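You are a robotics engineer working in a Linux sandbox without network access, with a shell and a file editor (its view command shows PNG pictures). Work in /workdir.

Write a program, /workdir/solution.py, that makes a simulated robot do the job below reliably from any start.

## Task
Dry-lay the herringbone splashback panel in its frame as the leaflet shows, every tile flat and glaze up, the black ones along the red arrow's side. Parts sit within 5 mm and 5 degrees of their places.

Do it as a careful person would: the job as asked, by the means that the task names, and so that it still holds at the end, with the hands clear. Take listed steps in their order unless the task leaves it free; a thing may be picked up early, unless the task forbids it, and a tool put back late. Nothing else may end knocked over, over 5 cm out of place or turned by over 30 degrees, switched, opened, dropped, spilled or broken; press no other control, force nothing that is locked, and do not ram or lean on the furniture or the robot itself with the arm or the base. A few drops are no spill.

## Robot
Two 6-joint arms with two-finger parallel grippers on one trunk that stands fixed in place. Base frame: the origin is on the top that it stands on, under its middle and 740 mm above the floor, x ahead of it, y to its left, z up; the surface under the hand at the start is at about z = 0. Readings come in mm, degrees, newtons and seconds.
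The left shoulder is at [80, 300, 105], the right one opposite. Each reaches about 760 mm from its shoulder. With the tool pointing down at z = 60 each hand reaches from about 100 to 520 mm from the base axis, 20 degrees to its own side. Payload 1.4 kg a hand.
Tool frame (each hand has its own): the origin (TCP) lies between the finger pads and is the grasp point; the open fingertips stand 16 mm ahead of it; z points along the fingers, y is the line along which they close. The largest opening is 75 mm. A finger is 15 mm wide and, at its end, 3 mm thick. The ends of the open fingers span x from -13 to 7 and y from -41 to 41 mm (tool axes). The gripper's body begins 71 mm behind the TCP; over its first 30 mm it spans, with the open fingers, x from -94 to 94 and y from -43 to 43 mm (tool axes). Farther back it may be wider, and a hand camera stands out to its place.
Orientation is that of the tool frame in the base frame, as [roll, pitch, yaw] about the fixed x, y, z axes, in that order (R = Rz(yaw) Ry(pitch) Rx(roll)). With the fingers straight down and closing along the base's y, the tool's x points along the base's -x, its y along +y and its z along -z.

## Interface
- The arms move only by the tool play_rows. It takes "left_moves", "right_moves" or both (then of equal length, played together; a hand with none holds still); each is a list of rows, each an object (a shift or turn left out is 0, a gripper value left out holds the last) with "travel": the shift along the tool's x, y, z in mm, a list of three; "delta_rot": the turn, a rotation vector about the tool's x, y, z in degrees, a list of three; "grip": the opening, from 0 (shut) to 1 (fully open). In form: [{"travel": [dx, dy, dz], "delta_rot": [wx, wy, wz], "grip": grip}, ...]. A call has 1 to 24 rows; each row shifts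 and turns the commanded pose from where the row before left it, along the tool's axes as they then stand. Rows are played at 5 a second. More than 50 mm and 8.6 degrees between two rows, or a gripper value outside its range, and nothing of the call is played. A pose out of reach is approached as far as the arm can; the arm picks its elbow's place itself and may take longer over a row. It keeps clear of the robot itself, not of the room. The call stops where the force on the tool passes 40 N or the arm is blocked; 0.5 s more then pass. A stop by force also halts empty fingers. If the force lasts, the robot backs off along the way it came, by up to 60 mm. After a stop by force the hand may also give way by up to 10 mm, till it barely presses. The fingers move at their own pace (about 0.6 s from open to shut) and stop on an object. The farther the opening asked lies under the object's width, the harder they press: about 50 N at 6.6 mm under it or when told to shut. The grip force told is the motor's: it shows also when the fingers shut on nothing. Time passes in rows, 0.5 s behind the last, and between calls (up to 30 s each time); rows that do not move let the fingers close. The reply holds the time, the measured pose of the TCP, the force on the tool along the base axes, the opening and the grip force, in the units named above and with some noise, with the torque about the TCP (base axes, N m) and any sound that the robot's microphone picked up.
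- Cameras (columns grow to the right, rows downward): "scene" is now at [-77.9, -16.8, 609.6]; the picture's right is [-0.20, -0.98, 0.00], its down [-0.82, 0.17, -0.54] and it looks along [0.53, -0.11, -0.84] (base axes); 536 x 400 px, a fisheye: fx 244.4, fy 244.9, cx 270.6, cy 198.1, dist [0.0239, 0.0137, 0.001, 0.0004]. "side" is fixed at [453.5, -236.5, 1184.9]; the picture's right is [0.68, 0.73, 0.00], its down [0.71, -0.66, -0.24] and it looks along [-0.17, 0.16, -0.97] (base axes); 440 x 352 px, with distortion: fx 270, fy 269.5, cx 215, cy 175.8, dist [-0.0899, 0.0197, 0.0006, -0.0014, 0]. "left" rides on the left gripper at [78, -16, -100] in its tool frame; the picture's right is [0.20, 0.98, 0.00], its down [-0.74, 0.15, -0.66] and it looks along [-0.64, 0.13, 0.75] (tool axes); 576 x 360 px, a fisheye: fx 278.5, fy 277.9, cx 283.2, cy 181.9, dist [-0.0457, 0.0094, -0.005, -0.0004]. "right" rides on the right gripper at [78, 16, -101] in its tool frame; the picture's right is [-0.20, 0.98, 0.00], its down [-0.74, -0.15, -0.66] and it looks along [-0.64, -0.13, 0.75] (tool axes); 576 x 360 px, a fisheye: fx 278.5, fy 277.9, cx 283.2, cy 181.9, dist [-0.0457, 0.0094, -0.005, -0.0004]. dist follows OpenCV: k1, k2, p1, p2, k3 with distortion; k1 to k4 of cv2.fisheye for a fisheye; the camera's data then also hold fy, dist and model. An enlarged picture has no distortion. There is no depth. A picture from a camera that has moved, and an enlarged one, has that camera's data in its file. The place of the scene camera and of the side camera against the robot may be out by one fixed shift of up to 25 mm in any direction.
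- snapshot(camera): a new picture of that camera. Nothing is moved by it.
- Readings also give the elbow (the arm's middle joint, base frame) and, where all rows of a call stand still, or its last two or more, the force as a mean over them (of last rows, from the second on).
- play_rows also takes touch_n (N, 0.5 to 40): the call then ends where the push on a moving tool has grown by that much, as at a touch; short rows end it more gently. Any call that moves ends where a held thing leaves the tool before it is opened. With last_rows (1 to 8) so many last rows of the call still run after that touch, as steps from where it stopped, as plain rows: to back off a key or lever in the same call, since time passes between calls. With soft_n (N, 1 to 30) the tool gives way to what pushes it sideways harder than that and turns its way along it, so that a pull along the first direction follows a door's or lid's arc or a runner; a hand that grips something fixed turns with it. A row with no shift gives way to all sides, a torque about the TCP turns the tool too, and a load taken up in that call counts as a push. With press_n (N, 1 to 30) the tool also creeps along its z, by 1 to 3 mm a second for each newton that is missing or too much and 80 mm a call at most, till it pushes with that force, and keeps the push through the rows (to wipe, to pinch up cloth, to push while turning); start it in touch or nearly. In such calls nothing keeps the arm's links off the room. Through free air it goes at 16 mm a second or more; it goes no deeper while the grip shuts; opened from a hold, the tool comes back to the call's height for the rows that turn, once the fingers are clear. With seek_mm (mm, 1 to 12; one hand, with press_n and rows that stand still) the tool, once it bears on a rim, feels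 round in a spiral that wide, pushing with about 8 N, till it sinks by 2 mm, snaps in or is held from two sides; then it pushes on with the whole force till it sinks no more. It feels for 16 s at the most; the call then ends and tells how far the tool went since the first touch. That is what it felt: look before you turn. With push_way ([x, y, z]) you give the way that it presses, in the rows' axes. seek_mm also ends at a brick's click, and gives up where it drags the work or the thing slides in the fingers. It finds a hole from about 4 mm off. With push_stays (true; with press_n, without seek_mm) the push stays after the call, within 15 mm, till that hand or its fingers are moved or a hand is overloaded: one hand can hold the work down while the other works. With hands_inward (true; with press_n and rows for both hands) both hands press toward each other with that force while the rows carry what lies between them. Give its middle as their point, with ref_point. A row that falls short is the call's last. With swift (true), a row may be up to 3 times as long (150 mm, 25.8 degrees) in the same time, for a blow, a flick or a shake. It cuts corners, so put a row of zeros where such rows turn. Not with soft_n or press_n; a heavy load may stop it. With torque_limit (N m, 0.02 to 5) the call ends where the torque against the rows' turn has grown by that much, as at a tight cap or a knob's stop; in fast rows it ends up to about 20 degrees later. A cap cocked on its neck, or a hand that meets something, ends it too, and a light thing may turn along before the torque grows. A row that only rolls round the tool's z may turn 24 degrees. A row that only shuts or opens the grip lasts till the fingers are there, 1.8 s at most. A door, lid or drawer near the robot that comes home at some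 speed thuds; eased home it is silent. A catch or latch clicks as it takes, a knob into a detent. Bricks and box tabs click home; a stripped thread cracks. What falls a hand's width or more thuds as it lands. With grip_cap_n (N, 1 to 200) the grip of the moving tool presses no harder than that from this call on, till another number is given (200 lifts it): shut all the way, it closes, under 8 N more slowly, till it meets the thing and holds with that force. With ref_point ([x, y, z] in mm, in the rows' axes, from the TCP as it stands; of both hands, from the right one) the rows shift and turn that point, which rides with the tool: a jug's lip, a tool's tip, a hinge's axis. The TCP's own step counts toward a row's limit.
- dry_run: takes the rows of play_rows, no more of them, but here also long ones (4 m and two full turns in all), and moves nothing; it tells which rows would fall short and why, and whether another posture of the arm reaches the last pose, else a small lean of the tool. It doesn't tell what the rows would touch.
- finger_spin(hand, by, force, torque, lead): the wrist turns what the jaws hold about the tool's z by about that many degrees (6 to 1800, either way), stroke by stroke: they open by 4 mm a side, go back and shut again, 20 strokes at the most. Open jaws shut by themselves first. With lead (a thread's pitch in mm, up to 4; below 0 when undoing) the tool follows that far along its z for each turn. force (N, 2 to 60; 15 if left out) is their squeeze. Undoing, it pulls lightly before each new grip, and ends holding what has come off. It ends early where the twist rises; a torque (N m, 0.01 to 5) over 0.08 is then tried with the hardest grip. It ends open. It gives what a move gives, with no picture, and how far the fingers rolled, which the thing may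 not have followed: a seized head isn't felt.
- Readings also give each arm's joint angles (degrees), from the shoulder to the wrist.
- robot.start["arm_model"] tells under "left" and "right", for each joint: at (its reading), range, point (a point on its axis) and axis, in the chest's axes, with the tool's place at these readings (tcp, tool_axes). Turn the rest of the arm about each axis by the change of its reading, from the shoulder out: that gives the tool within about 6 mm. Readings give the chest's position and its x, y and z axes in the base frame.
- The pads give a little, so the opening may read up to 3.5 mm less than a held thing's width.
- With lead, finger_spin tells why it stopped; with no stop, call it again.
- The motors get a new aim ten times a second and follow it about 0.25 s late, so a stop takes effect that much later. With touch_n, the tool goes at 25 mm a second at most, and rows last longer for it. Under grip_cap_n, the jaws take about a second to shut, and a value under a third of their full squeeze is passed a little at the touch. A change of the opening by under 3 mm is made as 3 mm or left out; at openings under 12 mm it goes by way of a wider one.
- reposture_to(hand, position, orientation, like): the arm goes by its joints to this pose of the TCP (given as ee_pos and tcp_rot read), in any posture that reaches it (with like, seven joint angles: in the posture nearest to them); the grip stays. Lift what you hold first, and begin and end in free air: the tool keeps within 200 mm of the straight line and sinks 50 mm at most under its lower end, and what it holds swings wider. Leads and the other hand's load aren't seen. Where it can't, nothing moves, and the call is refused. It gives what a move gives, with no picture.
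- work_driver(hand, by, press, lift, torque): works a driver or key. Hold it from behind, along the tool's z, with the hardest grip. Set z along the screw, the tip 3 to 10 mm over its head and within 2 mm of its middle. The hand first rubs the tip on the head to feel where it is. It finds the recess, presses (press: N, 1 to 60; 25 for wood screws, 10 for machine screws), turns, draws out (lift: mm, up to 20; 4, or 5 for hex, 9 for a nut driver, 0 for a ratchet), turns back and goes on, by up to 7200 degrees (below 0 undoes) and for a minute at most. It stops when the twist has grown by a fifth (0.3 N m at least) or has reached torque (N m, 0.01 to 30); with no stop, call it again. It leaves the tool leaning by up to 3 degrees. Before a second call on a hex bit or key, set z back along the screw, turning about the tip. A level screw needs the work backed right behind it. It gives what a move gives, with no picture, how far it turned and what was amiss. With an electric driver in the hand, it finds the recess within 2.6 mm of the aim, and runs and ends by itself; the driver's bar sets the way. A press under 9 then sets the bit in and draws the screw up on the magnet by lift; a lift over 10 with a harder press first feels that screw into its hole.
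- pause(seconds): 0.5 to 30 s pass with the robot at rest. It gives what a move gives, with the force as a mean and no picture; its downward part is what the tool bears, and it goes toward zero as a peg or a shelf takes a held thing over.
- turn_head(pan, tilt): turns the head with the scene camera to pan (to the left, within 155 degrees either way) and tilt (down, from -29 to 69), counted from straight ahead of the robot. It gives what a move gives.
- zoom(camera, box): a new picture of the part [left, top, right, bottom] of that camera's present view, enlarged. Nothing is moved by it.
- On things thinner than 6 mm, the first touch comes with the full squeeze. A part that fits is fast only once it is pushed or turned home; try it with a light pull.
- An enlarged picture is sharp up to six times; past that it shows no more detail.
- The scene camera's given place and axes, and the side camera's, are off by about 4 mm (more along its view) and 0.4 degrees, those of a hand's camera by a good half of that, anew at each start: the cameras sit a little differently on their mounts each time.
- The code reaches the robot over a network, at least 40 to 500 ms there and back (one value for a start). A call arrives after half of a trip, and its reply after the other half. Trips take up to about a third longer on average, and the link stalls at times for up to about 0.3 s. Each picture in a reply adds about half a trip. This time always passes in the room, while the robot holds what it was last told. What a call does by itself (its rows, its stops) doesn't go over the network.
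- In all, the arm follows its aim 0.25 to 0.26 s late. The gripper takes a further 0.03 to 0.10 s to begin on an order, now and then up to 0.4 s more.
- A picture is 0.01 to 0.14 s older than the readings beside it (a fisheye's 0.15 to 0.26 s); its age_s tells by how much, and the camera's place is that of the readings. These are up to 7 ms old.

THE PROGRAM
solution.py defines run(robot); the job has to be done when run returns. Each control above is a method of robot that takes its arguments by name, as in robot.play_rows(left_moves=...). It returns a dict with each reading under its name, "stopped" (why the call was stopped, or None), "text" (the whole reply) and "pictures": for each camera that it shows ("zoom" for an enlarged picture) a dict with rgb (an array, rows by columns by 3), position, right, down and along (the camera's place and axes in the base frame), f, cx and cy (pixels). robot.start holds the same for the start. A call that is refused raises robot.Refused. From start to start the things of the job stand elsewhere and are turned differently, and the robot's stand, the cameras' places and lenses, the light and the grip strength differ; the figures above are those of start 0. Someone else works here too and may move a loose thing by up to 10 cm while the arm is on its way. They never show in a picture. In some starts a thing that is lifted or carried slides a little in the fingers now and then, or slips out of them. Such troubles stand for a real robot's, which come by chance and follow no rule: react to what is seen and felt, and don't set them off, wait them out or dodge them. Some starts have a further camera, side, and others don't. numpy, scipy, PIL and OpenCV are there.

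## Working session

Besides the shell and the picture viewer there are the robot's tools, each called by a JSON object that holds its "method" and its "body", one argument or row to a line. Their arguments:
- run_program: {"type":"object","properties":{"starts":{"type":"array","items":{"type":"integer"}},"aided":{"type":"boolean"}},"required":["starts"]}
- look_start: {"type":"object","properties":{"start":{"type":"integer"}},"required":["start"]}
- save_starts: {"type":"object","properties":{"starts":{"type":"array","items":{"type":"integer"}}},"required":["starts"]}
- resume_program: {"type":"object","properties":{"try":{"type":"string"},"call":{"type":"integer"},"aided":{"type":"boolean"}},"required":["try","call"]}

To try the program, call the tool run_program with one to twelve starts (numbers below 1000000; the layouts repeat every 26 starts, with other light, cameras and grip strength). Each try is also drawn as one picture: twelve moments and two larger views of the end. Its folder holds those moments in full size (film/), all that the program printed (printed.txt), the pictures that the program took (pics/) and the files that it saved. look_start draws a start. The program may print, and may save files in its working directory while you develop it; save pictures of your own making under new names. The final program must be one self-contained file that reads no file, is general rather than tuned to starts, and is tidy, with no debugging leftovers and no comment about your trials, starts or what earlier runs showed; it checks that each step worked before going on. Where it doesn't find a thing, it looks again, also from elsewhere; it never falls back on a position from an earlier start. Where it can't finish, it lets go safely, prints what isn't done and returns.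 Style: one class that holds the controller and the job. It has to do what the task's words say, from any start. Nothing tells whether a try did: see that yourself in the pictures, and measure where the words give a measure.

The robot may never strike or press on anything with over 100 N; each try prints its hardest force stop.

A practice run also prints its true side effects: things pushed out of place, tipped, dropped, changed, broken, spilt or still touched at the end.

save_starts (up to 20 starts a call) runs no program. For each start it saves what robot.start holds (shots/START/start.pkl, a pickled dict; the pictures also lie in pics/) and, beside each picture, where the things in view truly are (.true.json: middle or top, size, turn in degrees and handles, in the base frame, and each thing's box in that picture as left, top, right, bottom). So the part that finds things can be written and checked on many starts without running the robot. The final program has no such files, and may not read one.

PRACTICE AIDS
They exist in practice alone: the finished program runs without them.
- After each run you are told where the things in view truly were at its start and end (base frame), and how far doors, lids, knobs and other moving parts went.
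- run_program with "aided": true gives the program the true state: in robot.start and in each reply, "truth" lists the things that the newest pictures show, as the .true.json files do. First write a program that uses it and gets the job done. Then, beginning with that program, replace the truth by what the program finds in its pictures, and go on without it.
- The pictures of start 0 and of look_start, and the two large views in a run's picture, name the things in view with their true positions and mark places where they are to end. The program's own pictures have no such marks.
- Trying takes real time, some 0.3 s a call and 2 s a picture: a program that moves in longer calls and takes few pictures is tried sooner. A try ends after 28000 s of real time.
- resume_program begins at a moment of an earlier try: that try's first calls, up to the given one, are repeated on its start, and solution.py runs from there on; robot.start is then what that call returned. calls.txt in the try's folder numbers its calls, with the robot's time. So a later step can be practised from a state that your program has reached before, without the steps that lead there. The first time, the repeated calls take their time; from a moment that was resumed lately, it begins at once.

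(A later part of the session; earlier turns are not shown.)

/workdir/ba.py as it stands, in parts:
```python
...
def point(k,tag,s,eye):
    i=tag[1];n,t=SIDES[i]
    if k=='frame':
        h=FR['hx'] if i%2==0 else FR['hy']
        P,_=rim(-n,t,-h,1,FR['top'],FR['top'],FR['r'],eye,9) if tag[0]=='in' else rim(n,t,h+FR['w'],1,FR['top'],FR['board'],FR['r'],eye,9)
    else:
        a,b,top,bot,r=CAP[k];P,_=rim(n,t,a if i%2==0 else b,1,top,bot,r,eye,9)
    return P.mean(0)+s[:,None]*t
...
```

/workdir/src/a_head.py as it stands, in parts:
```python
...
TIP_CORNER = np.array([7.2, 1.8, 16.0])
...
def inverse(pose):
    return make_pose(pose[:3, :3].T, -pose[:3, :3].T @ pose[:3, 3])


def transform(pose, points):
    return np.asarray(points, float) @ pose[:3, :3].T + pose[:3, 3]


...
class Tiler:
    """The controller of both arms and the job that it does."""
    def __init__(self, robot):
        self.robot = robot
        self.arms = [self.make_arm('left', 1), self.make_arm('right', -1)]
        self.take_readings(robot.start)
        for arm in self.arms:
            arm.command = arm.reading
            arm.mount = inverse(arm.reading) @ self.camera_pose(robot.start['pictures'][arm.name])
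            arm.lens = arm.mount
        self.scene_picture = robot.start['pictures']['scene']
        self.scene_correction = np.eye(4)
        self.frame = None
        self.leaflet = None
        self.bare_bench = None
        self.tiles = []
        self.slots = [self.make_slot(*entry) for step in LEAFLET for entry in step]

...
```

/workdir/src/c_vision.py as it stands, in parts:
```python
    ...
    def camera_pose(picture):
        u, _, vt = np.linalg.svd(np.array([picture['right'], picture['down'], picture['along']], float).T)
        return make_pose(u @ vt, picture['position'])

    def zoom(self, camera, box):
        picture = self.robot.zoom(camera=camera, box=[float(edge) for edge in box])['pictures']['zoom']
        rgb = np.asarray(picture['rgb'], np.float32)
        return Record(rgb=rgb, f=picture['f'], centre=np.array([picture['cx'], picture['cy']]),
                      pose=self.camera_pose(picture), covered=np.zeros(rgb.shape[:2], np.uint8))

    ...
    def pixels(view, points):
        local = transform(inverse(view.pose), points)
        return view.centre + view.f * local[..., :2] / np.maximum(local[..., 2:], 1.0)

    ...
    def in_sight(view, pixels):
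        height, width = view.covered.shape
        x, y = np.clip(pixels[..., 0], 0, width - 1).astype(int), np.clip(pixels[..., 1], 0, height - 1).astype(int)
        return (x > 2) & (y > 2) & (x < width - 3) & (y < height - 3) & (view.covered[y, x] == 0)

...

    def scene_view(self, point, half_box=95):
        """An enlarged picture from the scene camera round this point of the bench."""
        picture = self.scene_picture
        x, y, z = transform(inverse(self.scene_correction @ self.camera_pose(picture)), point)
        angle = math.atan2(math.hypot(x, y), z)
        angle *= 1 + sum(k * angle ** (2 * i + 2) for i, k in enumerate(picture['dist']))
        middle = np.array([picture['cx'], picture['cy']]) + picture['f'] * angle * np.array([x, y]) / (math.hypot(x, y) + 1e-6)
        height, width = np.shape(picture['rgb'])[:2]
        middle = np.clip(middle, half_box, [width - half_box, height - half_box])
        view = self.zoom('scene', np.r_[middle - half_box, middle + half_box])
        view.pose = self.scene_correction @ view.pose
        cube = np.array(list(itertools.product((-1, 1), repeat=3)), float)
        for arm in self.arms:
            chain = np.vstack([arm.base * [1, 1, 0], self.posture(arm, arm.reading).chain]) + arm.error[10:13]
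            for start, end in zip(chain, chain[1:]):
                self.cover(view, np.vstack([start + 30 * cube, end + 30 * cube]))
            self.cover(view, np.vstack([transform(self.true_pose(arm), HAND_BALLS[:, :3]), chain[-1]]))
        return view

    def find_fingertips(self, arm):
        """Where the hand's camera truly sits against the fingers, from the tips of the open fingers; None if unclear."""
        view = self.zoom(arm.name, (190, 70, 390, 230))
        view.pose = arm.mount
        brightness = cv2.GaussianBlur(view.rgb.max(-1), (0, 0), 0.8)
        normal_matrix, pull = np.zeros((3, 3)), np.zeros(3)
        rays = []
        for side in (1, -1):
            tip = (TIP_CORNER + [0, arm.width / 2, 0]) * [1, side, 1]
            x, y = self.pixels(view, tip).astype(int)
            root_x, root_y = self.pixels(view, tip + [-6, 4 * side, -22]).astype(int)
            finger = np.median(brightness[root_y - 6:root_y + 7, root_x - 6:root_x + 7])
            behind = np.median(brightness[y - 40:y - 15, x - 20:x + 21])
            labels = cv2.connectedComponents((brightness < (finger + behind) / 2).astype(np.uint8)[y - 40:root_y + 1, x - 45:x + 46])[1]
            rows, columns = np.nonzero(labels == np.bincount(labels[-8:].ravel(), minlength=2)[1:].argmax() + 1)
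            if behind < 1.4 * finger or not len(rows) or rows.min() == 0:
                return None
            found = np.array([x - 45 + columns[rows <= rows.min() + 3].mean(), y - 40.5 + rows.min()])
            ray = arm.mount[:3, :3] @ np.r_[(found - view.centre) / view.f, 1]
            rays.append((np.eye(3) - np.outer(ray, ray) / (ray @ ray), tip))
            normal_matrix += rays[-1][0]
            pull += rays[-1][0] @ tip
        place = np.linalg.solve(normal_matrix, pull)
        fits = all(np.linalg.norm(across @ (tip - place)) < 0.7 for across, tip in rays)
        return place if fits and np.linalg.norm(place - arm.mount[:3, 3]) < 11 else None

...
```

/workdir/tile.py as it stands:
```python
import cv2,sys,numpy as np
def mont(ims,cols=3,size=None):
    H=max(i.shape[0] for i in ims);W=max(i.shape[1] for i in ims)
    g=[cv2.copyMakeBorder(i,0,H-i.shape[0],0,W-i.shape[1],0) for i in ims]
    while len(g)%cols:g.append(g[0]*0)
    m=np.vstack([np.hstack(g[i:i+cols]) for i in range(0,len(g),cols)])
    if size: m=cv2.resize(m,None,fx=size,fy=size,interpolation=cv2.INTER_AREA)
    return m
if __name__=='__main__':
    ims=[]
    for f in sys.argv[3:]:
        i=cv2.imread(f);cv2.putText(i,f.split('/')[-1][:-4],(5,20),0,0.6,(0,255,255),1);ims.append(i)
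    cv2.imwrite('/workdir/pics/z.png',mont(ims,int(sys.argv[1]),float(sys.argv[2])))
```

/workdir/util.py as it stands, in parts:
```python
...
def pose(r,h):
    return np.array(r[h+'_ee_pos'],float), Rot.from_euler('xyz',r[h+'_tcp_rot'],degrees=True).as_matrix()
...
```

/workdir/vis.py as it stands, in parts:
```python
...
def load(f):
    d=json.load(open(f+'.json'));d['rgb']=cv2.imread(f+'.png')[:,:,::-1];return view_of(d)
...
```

{"method": "run_program", "body": {
  "starts": [24,6,10,3,22,13],
  "aided": true
}}

```text
start 24: the program ran to its end; ended at 28 s after 28 calls; force stops 0; side effects: none; picture: runs/013_start24/film.png
truly, at the start (base frame, mm): black pencil tile middle [442.0, 102.0, 8.0], turned 71.0 degrees; black pencil tile middle [87.0, -150.0, 8.0], turned 20.0 degrees; black pencil tile middle [657.0, 628.0, 8.0], turned -75.0 degrees; square blue tile middle [330.0, -161.0, 6.0], turned -152.0 degrees; white tile middle [190.0, 28.0, 6.0], turned 19.0 degrees; white tile middle [255.0, -77.0, 6.0], turned 16.0 degrees; square blue tile middle [355.0, 4.0, 6.0], turned 56.0 degrees; green tile middle [606.0, 416.0, 6.0], turned -55.0 degrees; green tile middle [556.0, 195.0, 6.0], turned -142.0 degrees; green tile middle [465.0, 726.0, 6.0], turned -44.0 degrees; green tile middle [524.0, 524.0, 6.0], turned -31.0 degrees; white tile middle [-125.0, 38.0, 6.0], turned 147.0 degrees; white tile middle [200.0, -217.0, 6.0], turned 127.0 degrees; white tile middle [44.0, 121.0, 6.0], turned -35.0 degrees; square blue tile middle [746.0, 375.0, 6.0], turned -107.0 degrees; square blue tile middle [618.0, 280.0, 6.0], turned -129.0 degrees
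truly, at the end (base frame, mm): black pencil tile middle [442.0, 102.0, 8.0], turned 71.0 degrees; black pencil tile middle [87.0, -150.0, 8.0], turned 20.0 degrees; black pencil tile middle [657.0, 628.0, 8.0], turned -75.0 degrees; square blue tile middle [330.0, -161.0, 6.0], turned -152.0 degrees; white tile middle [190.0, 28.0, 6.0], turned 19.0 degrees; white tile middle [255.0, -77.0, 6.0], turned 16.0 degrees; square blue tile middle [355.0, 4.0, 6.0], turned 56.0 degrees; green tile middle [606.0, 416.0, 6.0], turned -55.0 degrees; green tile middle [556.0, 195.0, 6.0], turned -142.0 degrees; green tile middle [465.0, 726.0, 6.0], turned -44.0 degrees; green tile middle [524.0, 524.0, 6.0], turned -31.0 degrees; white tile middle [-125.0, 38.0, 6.0], turned 147.0 degrees; white tile middle [200.0, -217.0, 6.0], turned 127.0 degrees; white tile middle [44.0, 121.0, 6.0], turned -35.0 degrees; square blue tile middle [746.0, 375.0, 6.0], turned -107.0 degrees; square blue tile middle [618.0, 280.0, 6.0], turned -129.0 degrees
  return _methods._mean(a, axis=axis, dtype=dtype,
  ret = ret.dtype.type(ret / rcount)
left [  77.7  -15.2 -100.5] None
right [  77.7   16.7 -101.1] [ 78.2  15.8 -99.2]
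left [136.3 486.2 109.9] None
right [ 136.5 -486.1  109.4] [ 78.2  15.8 -99.2]
left [ -7.6 488.9 108.5] None
right [  -8.3 -488.8  109.4] [ 78.2  15.8 -99.2]

start 6: the program ran to its end; ended at 23 s after 28 calls; force stops 0; side effects: none; picture: runs/013_start6/film.png
truly, at the start (base frame, mm): black pencil tile middle [500.0, -308.0, 8.0], turned -52.0 degrees; black pencil tile middle [276.0, -653.0, 8.0], turned -3.0 degrees; black pencil tile middle [422.0, 110.0, 8.0], turned -90.0 degrees; square blue tile middle [514.0, -718.0, 6.0], turned -55.0 degrees; white tile middle [370.0, -569.0, 6.0], turned -10.0 degrees; white tile middle [450.0, -480.0, 6.0], turned 7.0 degrees; square blue tile middle [523.0, -611.0, 6.0], turned -61.0 degrees; green tile middle [337.0, 122.0, 6.0], turned -22.0 degrees; green tile middle [452.0, -19.0, 6.0], turned 18.0 degrees; green tile middle [138.0, 94.0, 6.0], turned 168.0 degrees; green tile middle [235.0, 268.0, 6.0], turned 178.0 degrees; white tile middle [169.0, -691.0, 6.0], turned 84.0 degrees; white tile middle [102.0, -490.0, 6.0], turned 156.0 degrees; white tile middle [237.0, -502.0, 6.0], turned -14.0 degrees; square blue tile middle [569.0, 74.0, 6.0], turned 141.0 degrees; square blue tile middle [389.0, 274.0, 6.0], turned -28.0 degrees
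truly, at the end (base frame, mm): black pencil tile middle [500.0, -308.0, 8.0], turned -52.0 degrees; black pencil tile middle [276.0, -653.0, 8.0], turned -3.0 degrees; black pencil tile middle [422.0, 110.0, 8.0], turned -90.0 degrees; square blue tile middle [514.0, -718.0, 6.0], turned -55.0 degrees; white tile middle [370.0, -569.0, 6.0], turned -10.0 degrees; white tile middle [450.0, -480.0, 6.0], turned 7.0 degrees; square blue tile middle [523.0, -611.0, 6.0], turned -61.0 degrees; green tile middle [337.0, 122.0, 6.0], turned -22.0 degrees; green tile middle [452.0, -19.0, 6.0], turned 18.0 degrees; green tile middle [138.0, 94.0, 6.0], turned 168.0 degrees; green tile middle [235.0, 268.0, 6.0], turned 178.0 degrees; white tile middle [169.0, -691.0, 6.0], turned 84.0 degrees; white tile middle [102.0, -490.0, 6.0], turned 156.0 degrees; white tile middle [237.0, -502.0, 6.0], turned -14.0 degrees; square blue tile middle [569.0, 74.0, 6.0], turned 141.0 degrees; square blue tile middle [389.0, 274.0, 6.0], turned -28.0 degrees
left [  78.8  -16.8 -100.8] [  80.9  -18.  -105.5]
right [  78.5   15.9 -101. ] [ 79.5  15.6 -98.7]
left [135.7 485.6 110.2] [  80.8  -18.  -105.6]
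right [ 135.8 -485.4  109.7] [ 79.5  15.7 -98.8]
left [ -8.3 485.6 111. ] [  80.9  -18.  -105.6]
right [  -8.7 -488.3  109.6] [ 79.7  15.7 -98.9]

start 10: the program ran to its end; ended at 27 s after 28 calls; force stops 0; side effects: none; picture: runs/013_start10/film.png
truly, at the start (base frame, mm): black pencil tile middle [480.0, -162.0, 8.0], turned 90.0 degrees; black pencil tile middle [239.0, -460.0, 8.0], turned -167.0 degrees; black pencil tile middle [497.0, 51.0, 8.0], turned -122.0 degrees; square blue tile middle [507.0, -630.0, 6.0], turned -125.0 degrees; white tile middle [382.0, -481.0, 6.0], turned -26.0 degrees; white tile middle [128.0, -754.0, 6.0], turned -57.0 degrees; square blue tile middle [504.0, -271.0, 6.0], turned 69.0 degrees; green tile middle [377.0, 57.0, 6.0], turned 1.0 degrees; green tile middle [362.0, -24.0, 6.0], turned 2.0 degrees; green tile middle [257.0, 211.0, 6.0], turned -143.0 degrees; green tile middle [189.0, 61.0, 6.0], turned 2.0 degrees; white tile middle [301.0, -726.0, 6.0], turned 88.0 degrees; white tile middle [86.0, -498.0, 6.0], turned -37.0 degrees; white tile middle [550.0, -520.0, 6.0], turned 29.0 degrees; square blue tile middle [425.0, 239.0, 6.0], turned 156.0 degrees; square blue tile middle [584.0, 157.0, 6.0], turned 142.0 degrees
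truly, at the end (base frame, mm): black pencil tile middle [480.0, -162.0, 8.0], turned 90.0 degrees; black pencil tile middle [239.0, -460.0, 8.0], turned -167.0 degrees; black pencil tile middle [497.0, 51.0, 8.0], turned -122.0 degrees; square blue tile middle [507.0, -630.0, 6.0], turned -125.0 degrees; white tile middle [382.0, -481.0, 6.0], turned -26.0 degrees; white tile middle [128.0, -754.0, 6.0], turned -57.0 degrees; square blue tile middle [504.0, -271.0, 6.0], turned 69.0 degrees; green tile middle [377.0, 57.0, 6.0], turned 1.0 degrees; green tile middle [362.0, -24.0, 6.0], turned 2.0 degrees; green tile middle [257.0, 211.0, 6.0], turned -143.0 degrees; green tile middle [189.0, 61.0, 6.0], turned 2.0 degrees; white tile middle [301.0, -726.0, 6.0], turned 88.0 degrees; white tile middle [86.0, -498.0, 6.0], turned -37.0 degrees; white tile middle [550.0, -520.0, 6.0], turned 29.0 degrees; square blue tile middle [425.0, 239.0, 6.0], turned 156.0 degrees; square blue tile middle [584.0, 157.0, 6.0], turned 142.0 degrees
left [  77.   -16.7 -100.6] [  79.7  -15.7 -101.6]
right [  77.3   16.1 -100.9] [  80.9   16.7 -103. ]
left [136.9 485.4 109.5] [  79.7  -15.6 -101.8]
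right [ 134.8 -485.2  110.2] [  80.8   16.7 -103. ]
left [ -7.8 485.3 110.4] [  79.7  -15.6 -101.8]
right [  -7.6 -486.9  109.8] [  81.    16.8 -103.2]

start 3: the program ran to its end; ended at 22 s after 28 calls; force stops 0; side effects: none; picture: runs/013_start3/film.png
truly, at the start (base frame, mm): black pencil tile middle [541.0, -231.0, 8.0], turned -84.0 degrees; black pencil tile middle [581.0, -556.0, 8.0], turned 73.0 degrees; black pencil tile middle [397.0, 187.0, 8.0], turned -16.0 degrees; square blue tile middle [533.0, -335.0, 6.0], turned -7.0 degrees; white tile middle [464.0, -573.0, 6.0], turned -3.0 degrees; white tile middle [376.0, -491.0, 6.0], turned 177.0 degrees; square blue tile middle [354.0, -703.0, 6.0], turned 107.0 degrees; green tile middle [368.0, 80.0, 6.0], turned 154.0 degrees; green tile middle [379.0, -17.0, 6.0], turned 3.0 degrees; green tile middle [167.0, 211.0, 6.0], turned 41.0 degrees; green tile middle [236.0, 81.0, 6.0], turned -105.0 degrees; white tile middle [78.0, -541.0, 6.0], turned 24.0 degrees; white tile middle [228.0, -668.0, 6.0], turned 59.0 degrees; white tile middle [220.0, -522.0, 6.0], turned 21.0 degrees; square blue tile middle [603.0, 82.0, 6.0], turned 71.0 degrees; square blue tile middle [518.0, -89.0, 6.0], turned -30.0 degrees
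truly, at the end (base frame, mm): black pencil tile middle [541.0, -231.0, 8.0], turned -84.0 degrees; black pencil tile middle [581.0, -556.0, 8.0], turned 73.0 degrees; black pencil tile middle [397.0, 187.0, 8.0], turned -16.0 degrees; square blue tile middle [533.0, -335.0, 6.0], turned -7.0 degrees; white tile middle [464.0, -573.0, 6.0], turned -3.0 degrees; white tile middle [376.0, -491.0, 6.0], turned 177.0 degrees; square blue tile middle [354.0, -703.0, 6.0], turned 107.0 degrees; green tile middle [368.0, 80.0, 6.0], turned 154.0 degrees; green tile middle [379.0, -17.0, 6.0], turned 3.0 degrees; green tile middle [167.0, 211.0, 6.0], turned 41.0 degrees; green tile middle [236.0, 81.0, 6.0], turned -105.0 degrees; white tile middle [78.0, -541.0, 6.0], turned 24.0 degrees; white tile middle [228.0, -668.0, 6.0], turned 59.0 degrees; white tile middle [220.0, -522.0, 6.0], turned 21.0 degrees; square blue tile middle [603.0, 82.0, 6.0], turned 71.0 degrees; square blue tile middle [518.0, -89.0, 6.0], turned -30.0 degrees
left [  78.9  -16.1 -100.7] [ 77.4 -14.7 -99.8]
right [  79.    16.3 -101. ] [  78.4   15.2 -100.1]
left [134.8 485.2 109.5] [ 77.4 -14.6 -99.9]
right [ 135.3 -485.8  110.6] [ 74.5  12.5 -94.4]
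left [ -7.5 486.8 110.5] [ 77.4 -14.6 -99.9]
right [  -7.6 -487.3  109.3] [  78.3   15.2 -100.1]

start 22: the program ran to its end; ended at 23 s after 28 calls; force stops 0; side effects: none; picture: runs/013_start22/film.png
truly, at the start (base frame, mm): black pencil tile middle [435.0, 153.0, 8.0], turned 99.0 degrees; black pencil tile middle [131.0, -104.0, 8.0], turned 11.0 degrees; black pencil tile middle [268.0, 735.0, 8.0], turned 65.0 degrees; square blue tile middle [430.0, 55.0, 6.0], turned 93.0 degrees; white tile middle [266.0, -125.0, 6.0], turned -137.0 degrees; white tile middle [448.0, -99.0, 6.0], turned -155.0 degrees; square blue tile middle [533.0, 1.0, 6.0], turned -56.0 degrees; green tile middle [312.0, 629.0, 6.0], turned 2.0 degrees; green tile middle [316.0, 557.0, 6.0], turned -2.0 degrees; green tile middle [276.0, 838.0, 6.0], turned -8.0 degrees; green tile middle [145.0, 717.0, 6.0], turned -151.0 degrees; white tile middle [314.0, 63.0, 6.0], turned -19.0 degrees; white tile middle [151.0, -18.0, 6.0], turned 5.0 degrees; white tile middle [58.0, 106.0, 6.0], turned 153.0 degrees; square blue tile middle [532.0, 636.0, 6.0], turned 23.0 degrees; square blue tile middle [384.0, 771.0, 6.0], turned -39.0 degrees
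truly, at the end (base frame, mm): black pencil tile middle [435.0, 153.0, 8.0], turned 99.0 degrees; black pencil tile middle [131.0, -104.0, 8.0], turned 11.0 degrees; black pencil tile middle [268.0, 735.0, 8.0], turned 65.0 degrees; square blue tile middle [430.0, 55.0, 6.0], turned 93.0 degrees; white tile middle [266.0, -125.0, 6.0], turned -137.0 degrees; white tile middle [448.0, -99.0, 6.0], turned -155.0 degrees; square blue tile middle [533.0, 1.0, 6.0], turned -56.0 degrees; green tile middle [312.0, 629.0, 6.0], turned 2.0 degrees; green tile middle [316.0, 557.0, 6.0], turned -2.0 degrees; green tile middle [276.0, 838.0, 6.0], turned -8.0 degrees; green tile middle [145.0, 717.0, 6.0], turned -151.0 degrees; white tile middle [314.0, 63.0, 6.0], turned -19.0 degrees; white tile middle [151.0, -18.0, 6.0], turned 5.0 degrees; white tile middle [58.0, 106.0, 6.0], turned 153.0 degrees; square blue tile middle [532.0, 636.0, 6.0], turned 23.0 degrees; square blue tile middle [384.0, 771.0, 6.0], turned -39.0 degrees
  return _methods._mean(a, axis=axis, dtype=dtype,
  ret = ret.dtype.type(ret / rcount)
left [  78.6  -14.8 -100.8] None
right [  78.6   17.1 -101.2] [ 77.2  13.3 -97.9]
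left [135.6 486.  110.4] None
right [ 135.5 -484.4  109.5] [ 77.2  13.3 -97.9]
left [ -8.5 487.1 109.9] None
right [  -6.6 -487.4  111.1] [ 77.2  13.3 -97.9]

start 13: the program ran to its end; ended at 27 s after 28 calls; force stops 0; side effects: none; picture: runs/013_start13/film.png
truly, at the start (base frame, mm): black pencil tile middle [491.0, -351.0, 8.0], turned -81.0 degrees; black pencil tile middle [447.0, -680.0, 8.0], turned -9.0 degrees; black pencil tile middle [503.0, 47.0, 8.0], turned 162.0 degrees; square blue tile middle [507.0, -470.0, 6.0], turned -15.0 degrees; white tile middle [372.0, -568.0, 6.0], turned -1.0 degrees; white tile middle [404.0, -489.0, 6.0], turned -176.0 degrees; square blue tile middle [486.0, -568.0, 6.0], turned -164.0 degrees; green tile middle [366.0, 49.0, 6.0], turned 0.0 degrees; green tile middle [582.0, 168.0, 6.0], turned -21.0 degrees; green tile middle [190.0, 150.0, 6.0], turned 10.0 degrees; green tile middle [201.0, 72.0, 6.0], turned -1.0 degrees; white tile middle [242.0, -719.0, 6.0], turned -177.0 degrees; white tile middle [245.0, -572.0, 6.0], turned -7.0 degrees; white tile middle [126.0, -424.0, 6.0], turned 45.0 degrees; square blue tile middle [197.0, 272.0, 6.0], turned -138.0 degrees; square blue tile middle [494.0, -206.0, 6.0], turned 67.0 degrees
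truly, at the end (base frame, mm): black pencil tile middle [491.0, -351.0, 8.0], turned -81.0 degrees; black pencil tile middle [447.0, -680.0, 8.0], turned -9.0 degrees; black pencil tile middle [503.0, 47.0, 8.0], turned 162.0 degrees; square blue tile middle [507.0, -470.0, 6.0], turned -15.0 degrees; white tile middle [372.0, -568.0, 6.0], turned -1.0 degrees; white tile middle [404.0, -489.0, 6.0], turned -176.0 degrees; square blue tile middle [486.0, -568.0, 6.0], turned -164.0 degrees; green tile middle [366.0, 49.0, 6.0], turned 0.0 degrees; green tile middle [582.0, 168.0, 6.0], turned -21.0 degrees; green tile middle [190.0, 150.0, 6.0], turned 10.0 degrees; green tile middle [201.0, 72.0, 6.0], turned -1.0 degrees; white tile middle [242.0, -719.0, 6.0], turned -177.0 degrees; white tile middle [245.0, -572.0, 6.0], turned -7.0 degrees; white tile middle [126.0, -424.0, 6.0], turned 45.0 degrees; square blue tile middle [197.0, 272.0, 6.0], turned -138.0 degrees; square blue tile middle [494.0, -206.0, 6.0], turned 67.0 degrees
  return _methods._mean(a, axis=axis, dtype=dtype,
  ret = ret.dtype.type(ret / rcount)
left [  77.8  -15.2 -100.5] None
right [  77.4   17.1 -101.2] [ 81.5  14.8 -97.3]
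left [135.3 485.3 110.1] None
right [ 135.8 -486.5  111.1] [ 81.5  14.7 -97.3]
left [ -7.9 487.6 109.4] None
right [  -8.  -487.5  111.4] [ 81.5  14.8 -97.4]
```

```bash
cd /workdir && python3 - <<'E'
import re
s=open('src/c_vision.py').read()
a=s.index("    def scene_view(");b=s.index("        view.pose = self.scene_correction @ view.pose")
s=s[:a]+'''    def box_round(self, camera, point, half):
        """A box in a fisheye's picture round this point, which is given in the camera's axes."""
        picture = self.robot.start['pictures'][camera]
        aside = math.hypot(*point[:2]) + 1e-6
        angle = math.atan2(aside, point[2])
        angle *= 1 + sum(k * angle ** (2 * i + 2) for i, k in enumerate(picture['dist']))
        height, width = np.shape(picture['rgb'])[:2]
        middle = np.array([picture['cx'], picture['cy']]) + picture['f'] * angle * point[:2] / aside
        middle = np.clip(middle, half, [width - half, height - half])
        return np.r_[middle - half, middle + half]

    def scene_view(self, point, half=95):
        """An enlarged picture from the scene camera round this point of the bench."""
        view = self.zoom('scene', self.box_round('scene', transform(inverse(self.scene_correction @ self.scene_pose), point), half))
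'''+s[b:]
s=s.replace("view = self.zoom(arm.name, (190, 70, 390, 230))","view = self.zoom(arm.name, self.box_round(arm.name, transform(inverse(arm.mount), TIP_CORNER * [1, 0, 1]), 125))")
open('src/c_vision.py','w').write(s)
s=open('src/a_head.py').read()
s=s.replace("        self.scene_picture = robot.start['pictures']['scene']\n","        self.scene_pose = self.camera_pose(robot.start['pictures']['scene'])\n")
open('src/a_head.py','w').write(s)
E
cat src/a_head.py src/b_motion.py src/c_vision.py > core.py && cat > t6.py <<'E'
from core import *
import pickle,time
from tile import mont
class R: pass
ims=[]
for s in (24,6,10):
    D=pickle.load(open(f'runs/013_start{s}/data.pkl','rb'));r=R();r.start=D['start'];t=Tiler(r)
    for rd,vs in D['sets']:
        x,y=np.meshgrid(np.arange(-260,860,2.),np.arange(-1000,1000,2.),indexing='ij');P=np.stack([x,y,0*x+12],-1)
        rgb=np.zeros(P.shape,'u1');rank=np.zeros(x.shape)
        for v in vs:
            u=t.pixels(v,P);k=t.in_sight(v,u)/(1+np.abs(u-268).max(-1));b=k>rank;rgb[b]=cv2.remap(v.rgb,u.astype('f4'),None,1)[b];rank[b]=k[b]
        ims.append(rgb[::-1,::-1,::-1])
    print([round(v.f) for v in vs],vs[0].pose[:3,3])
cv2.imwrite('pics/z.png',mont(ims,2,0.9))
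E
python3 t6.py
```

```text
[211, 592, 211, 242, 534, 242] [-94.7   0.  594.7]
[211, 592, 211, 242, 534, 242] [-9.470e+01 -1.000e-01  5.946e+02]
[211, 592, 211, 242, 534, 242] [-94.6   0.  594.7]
```

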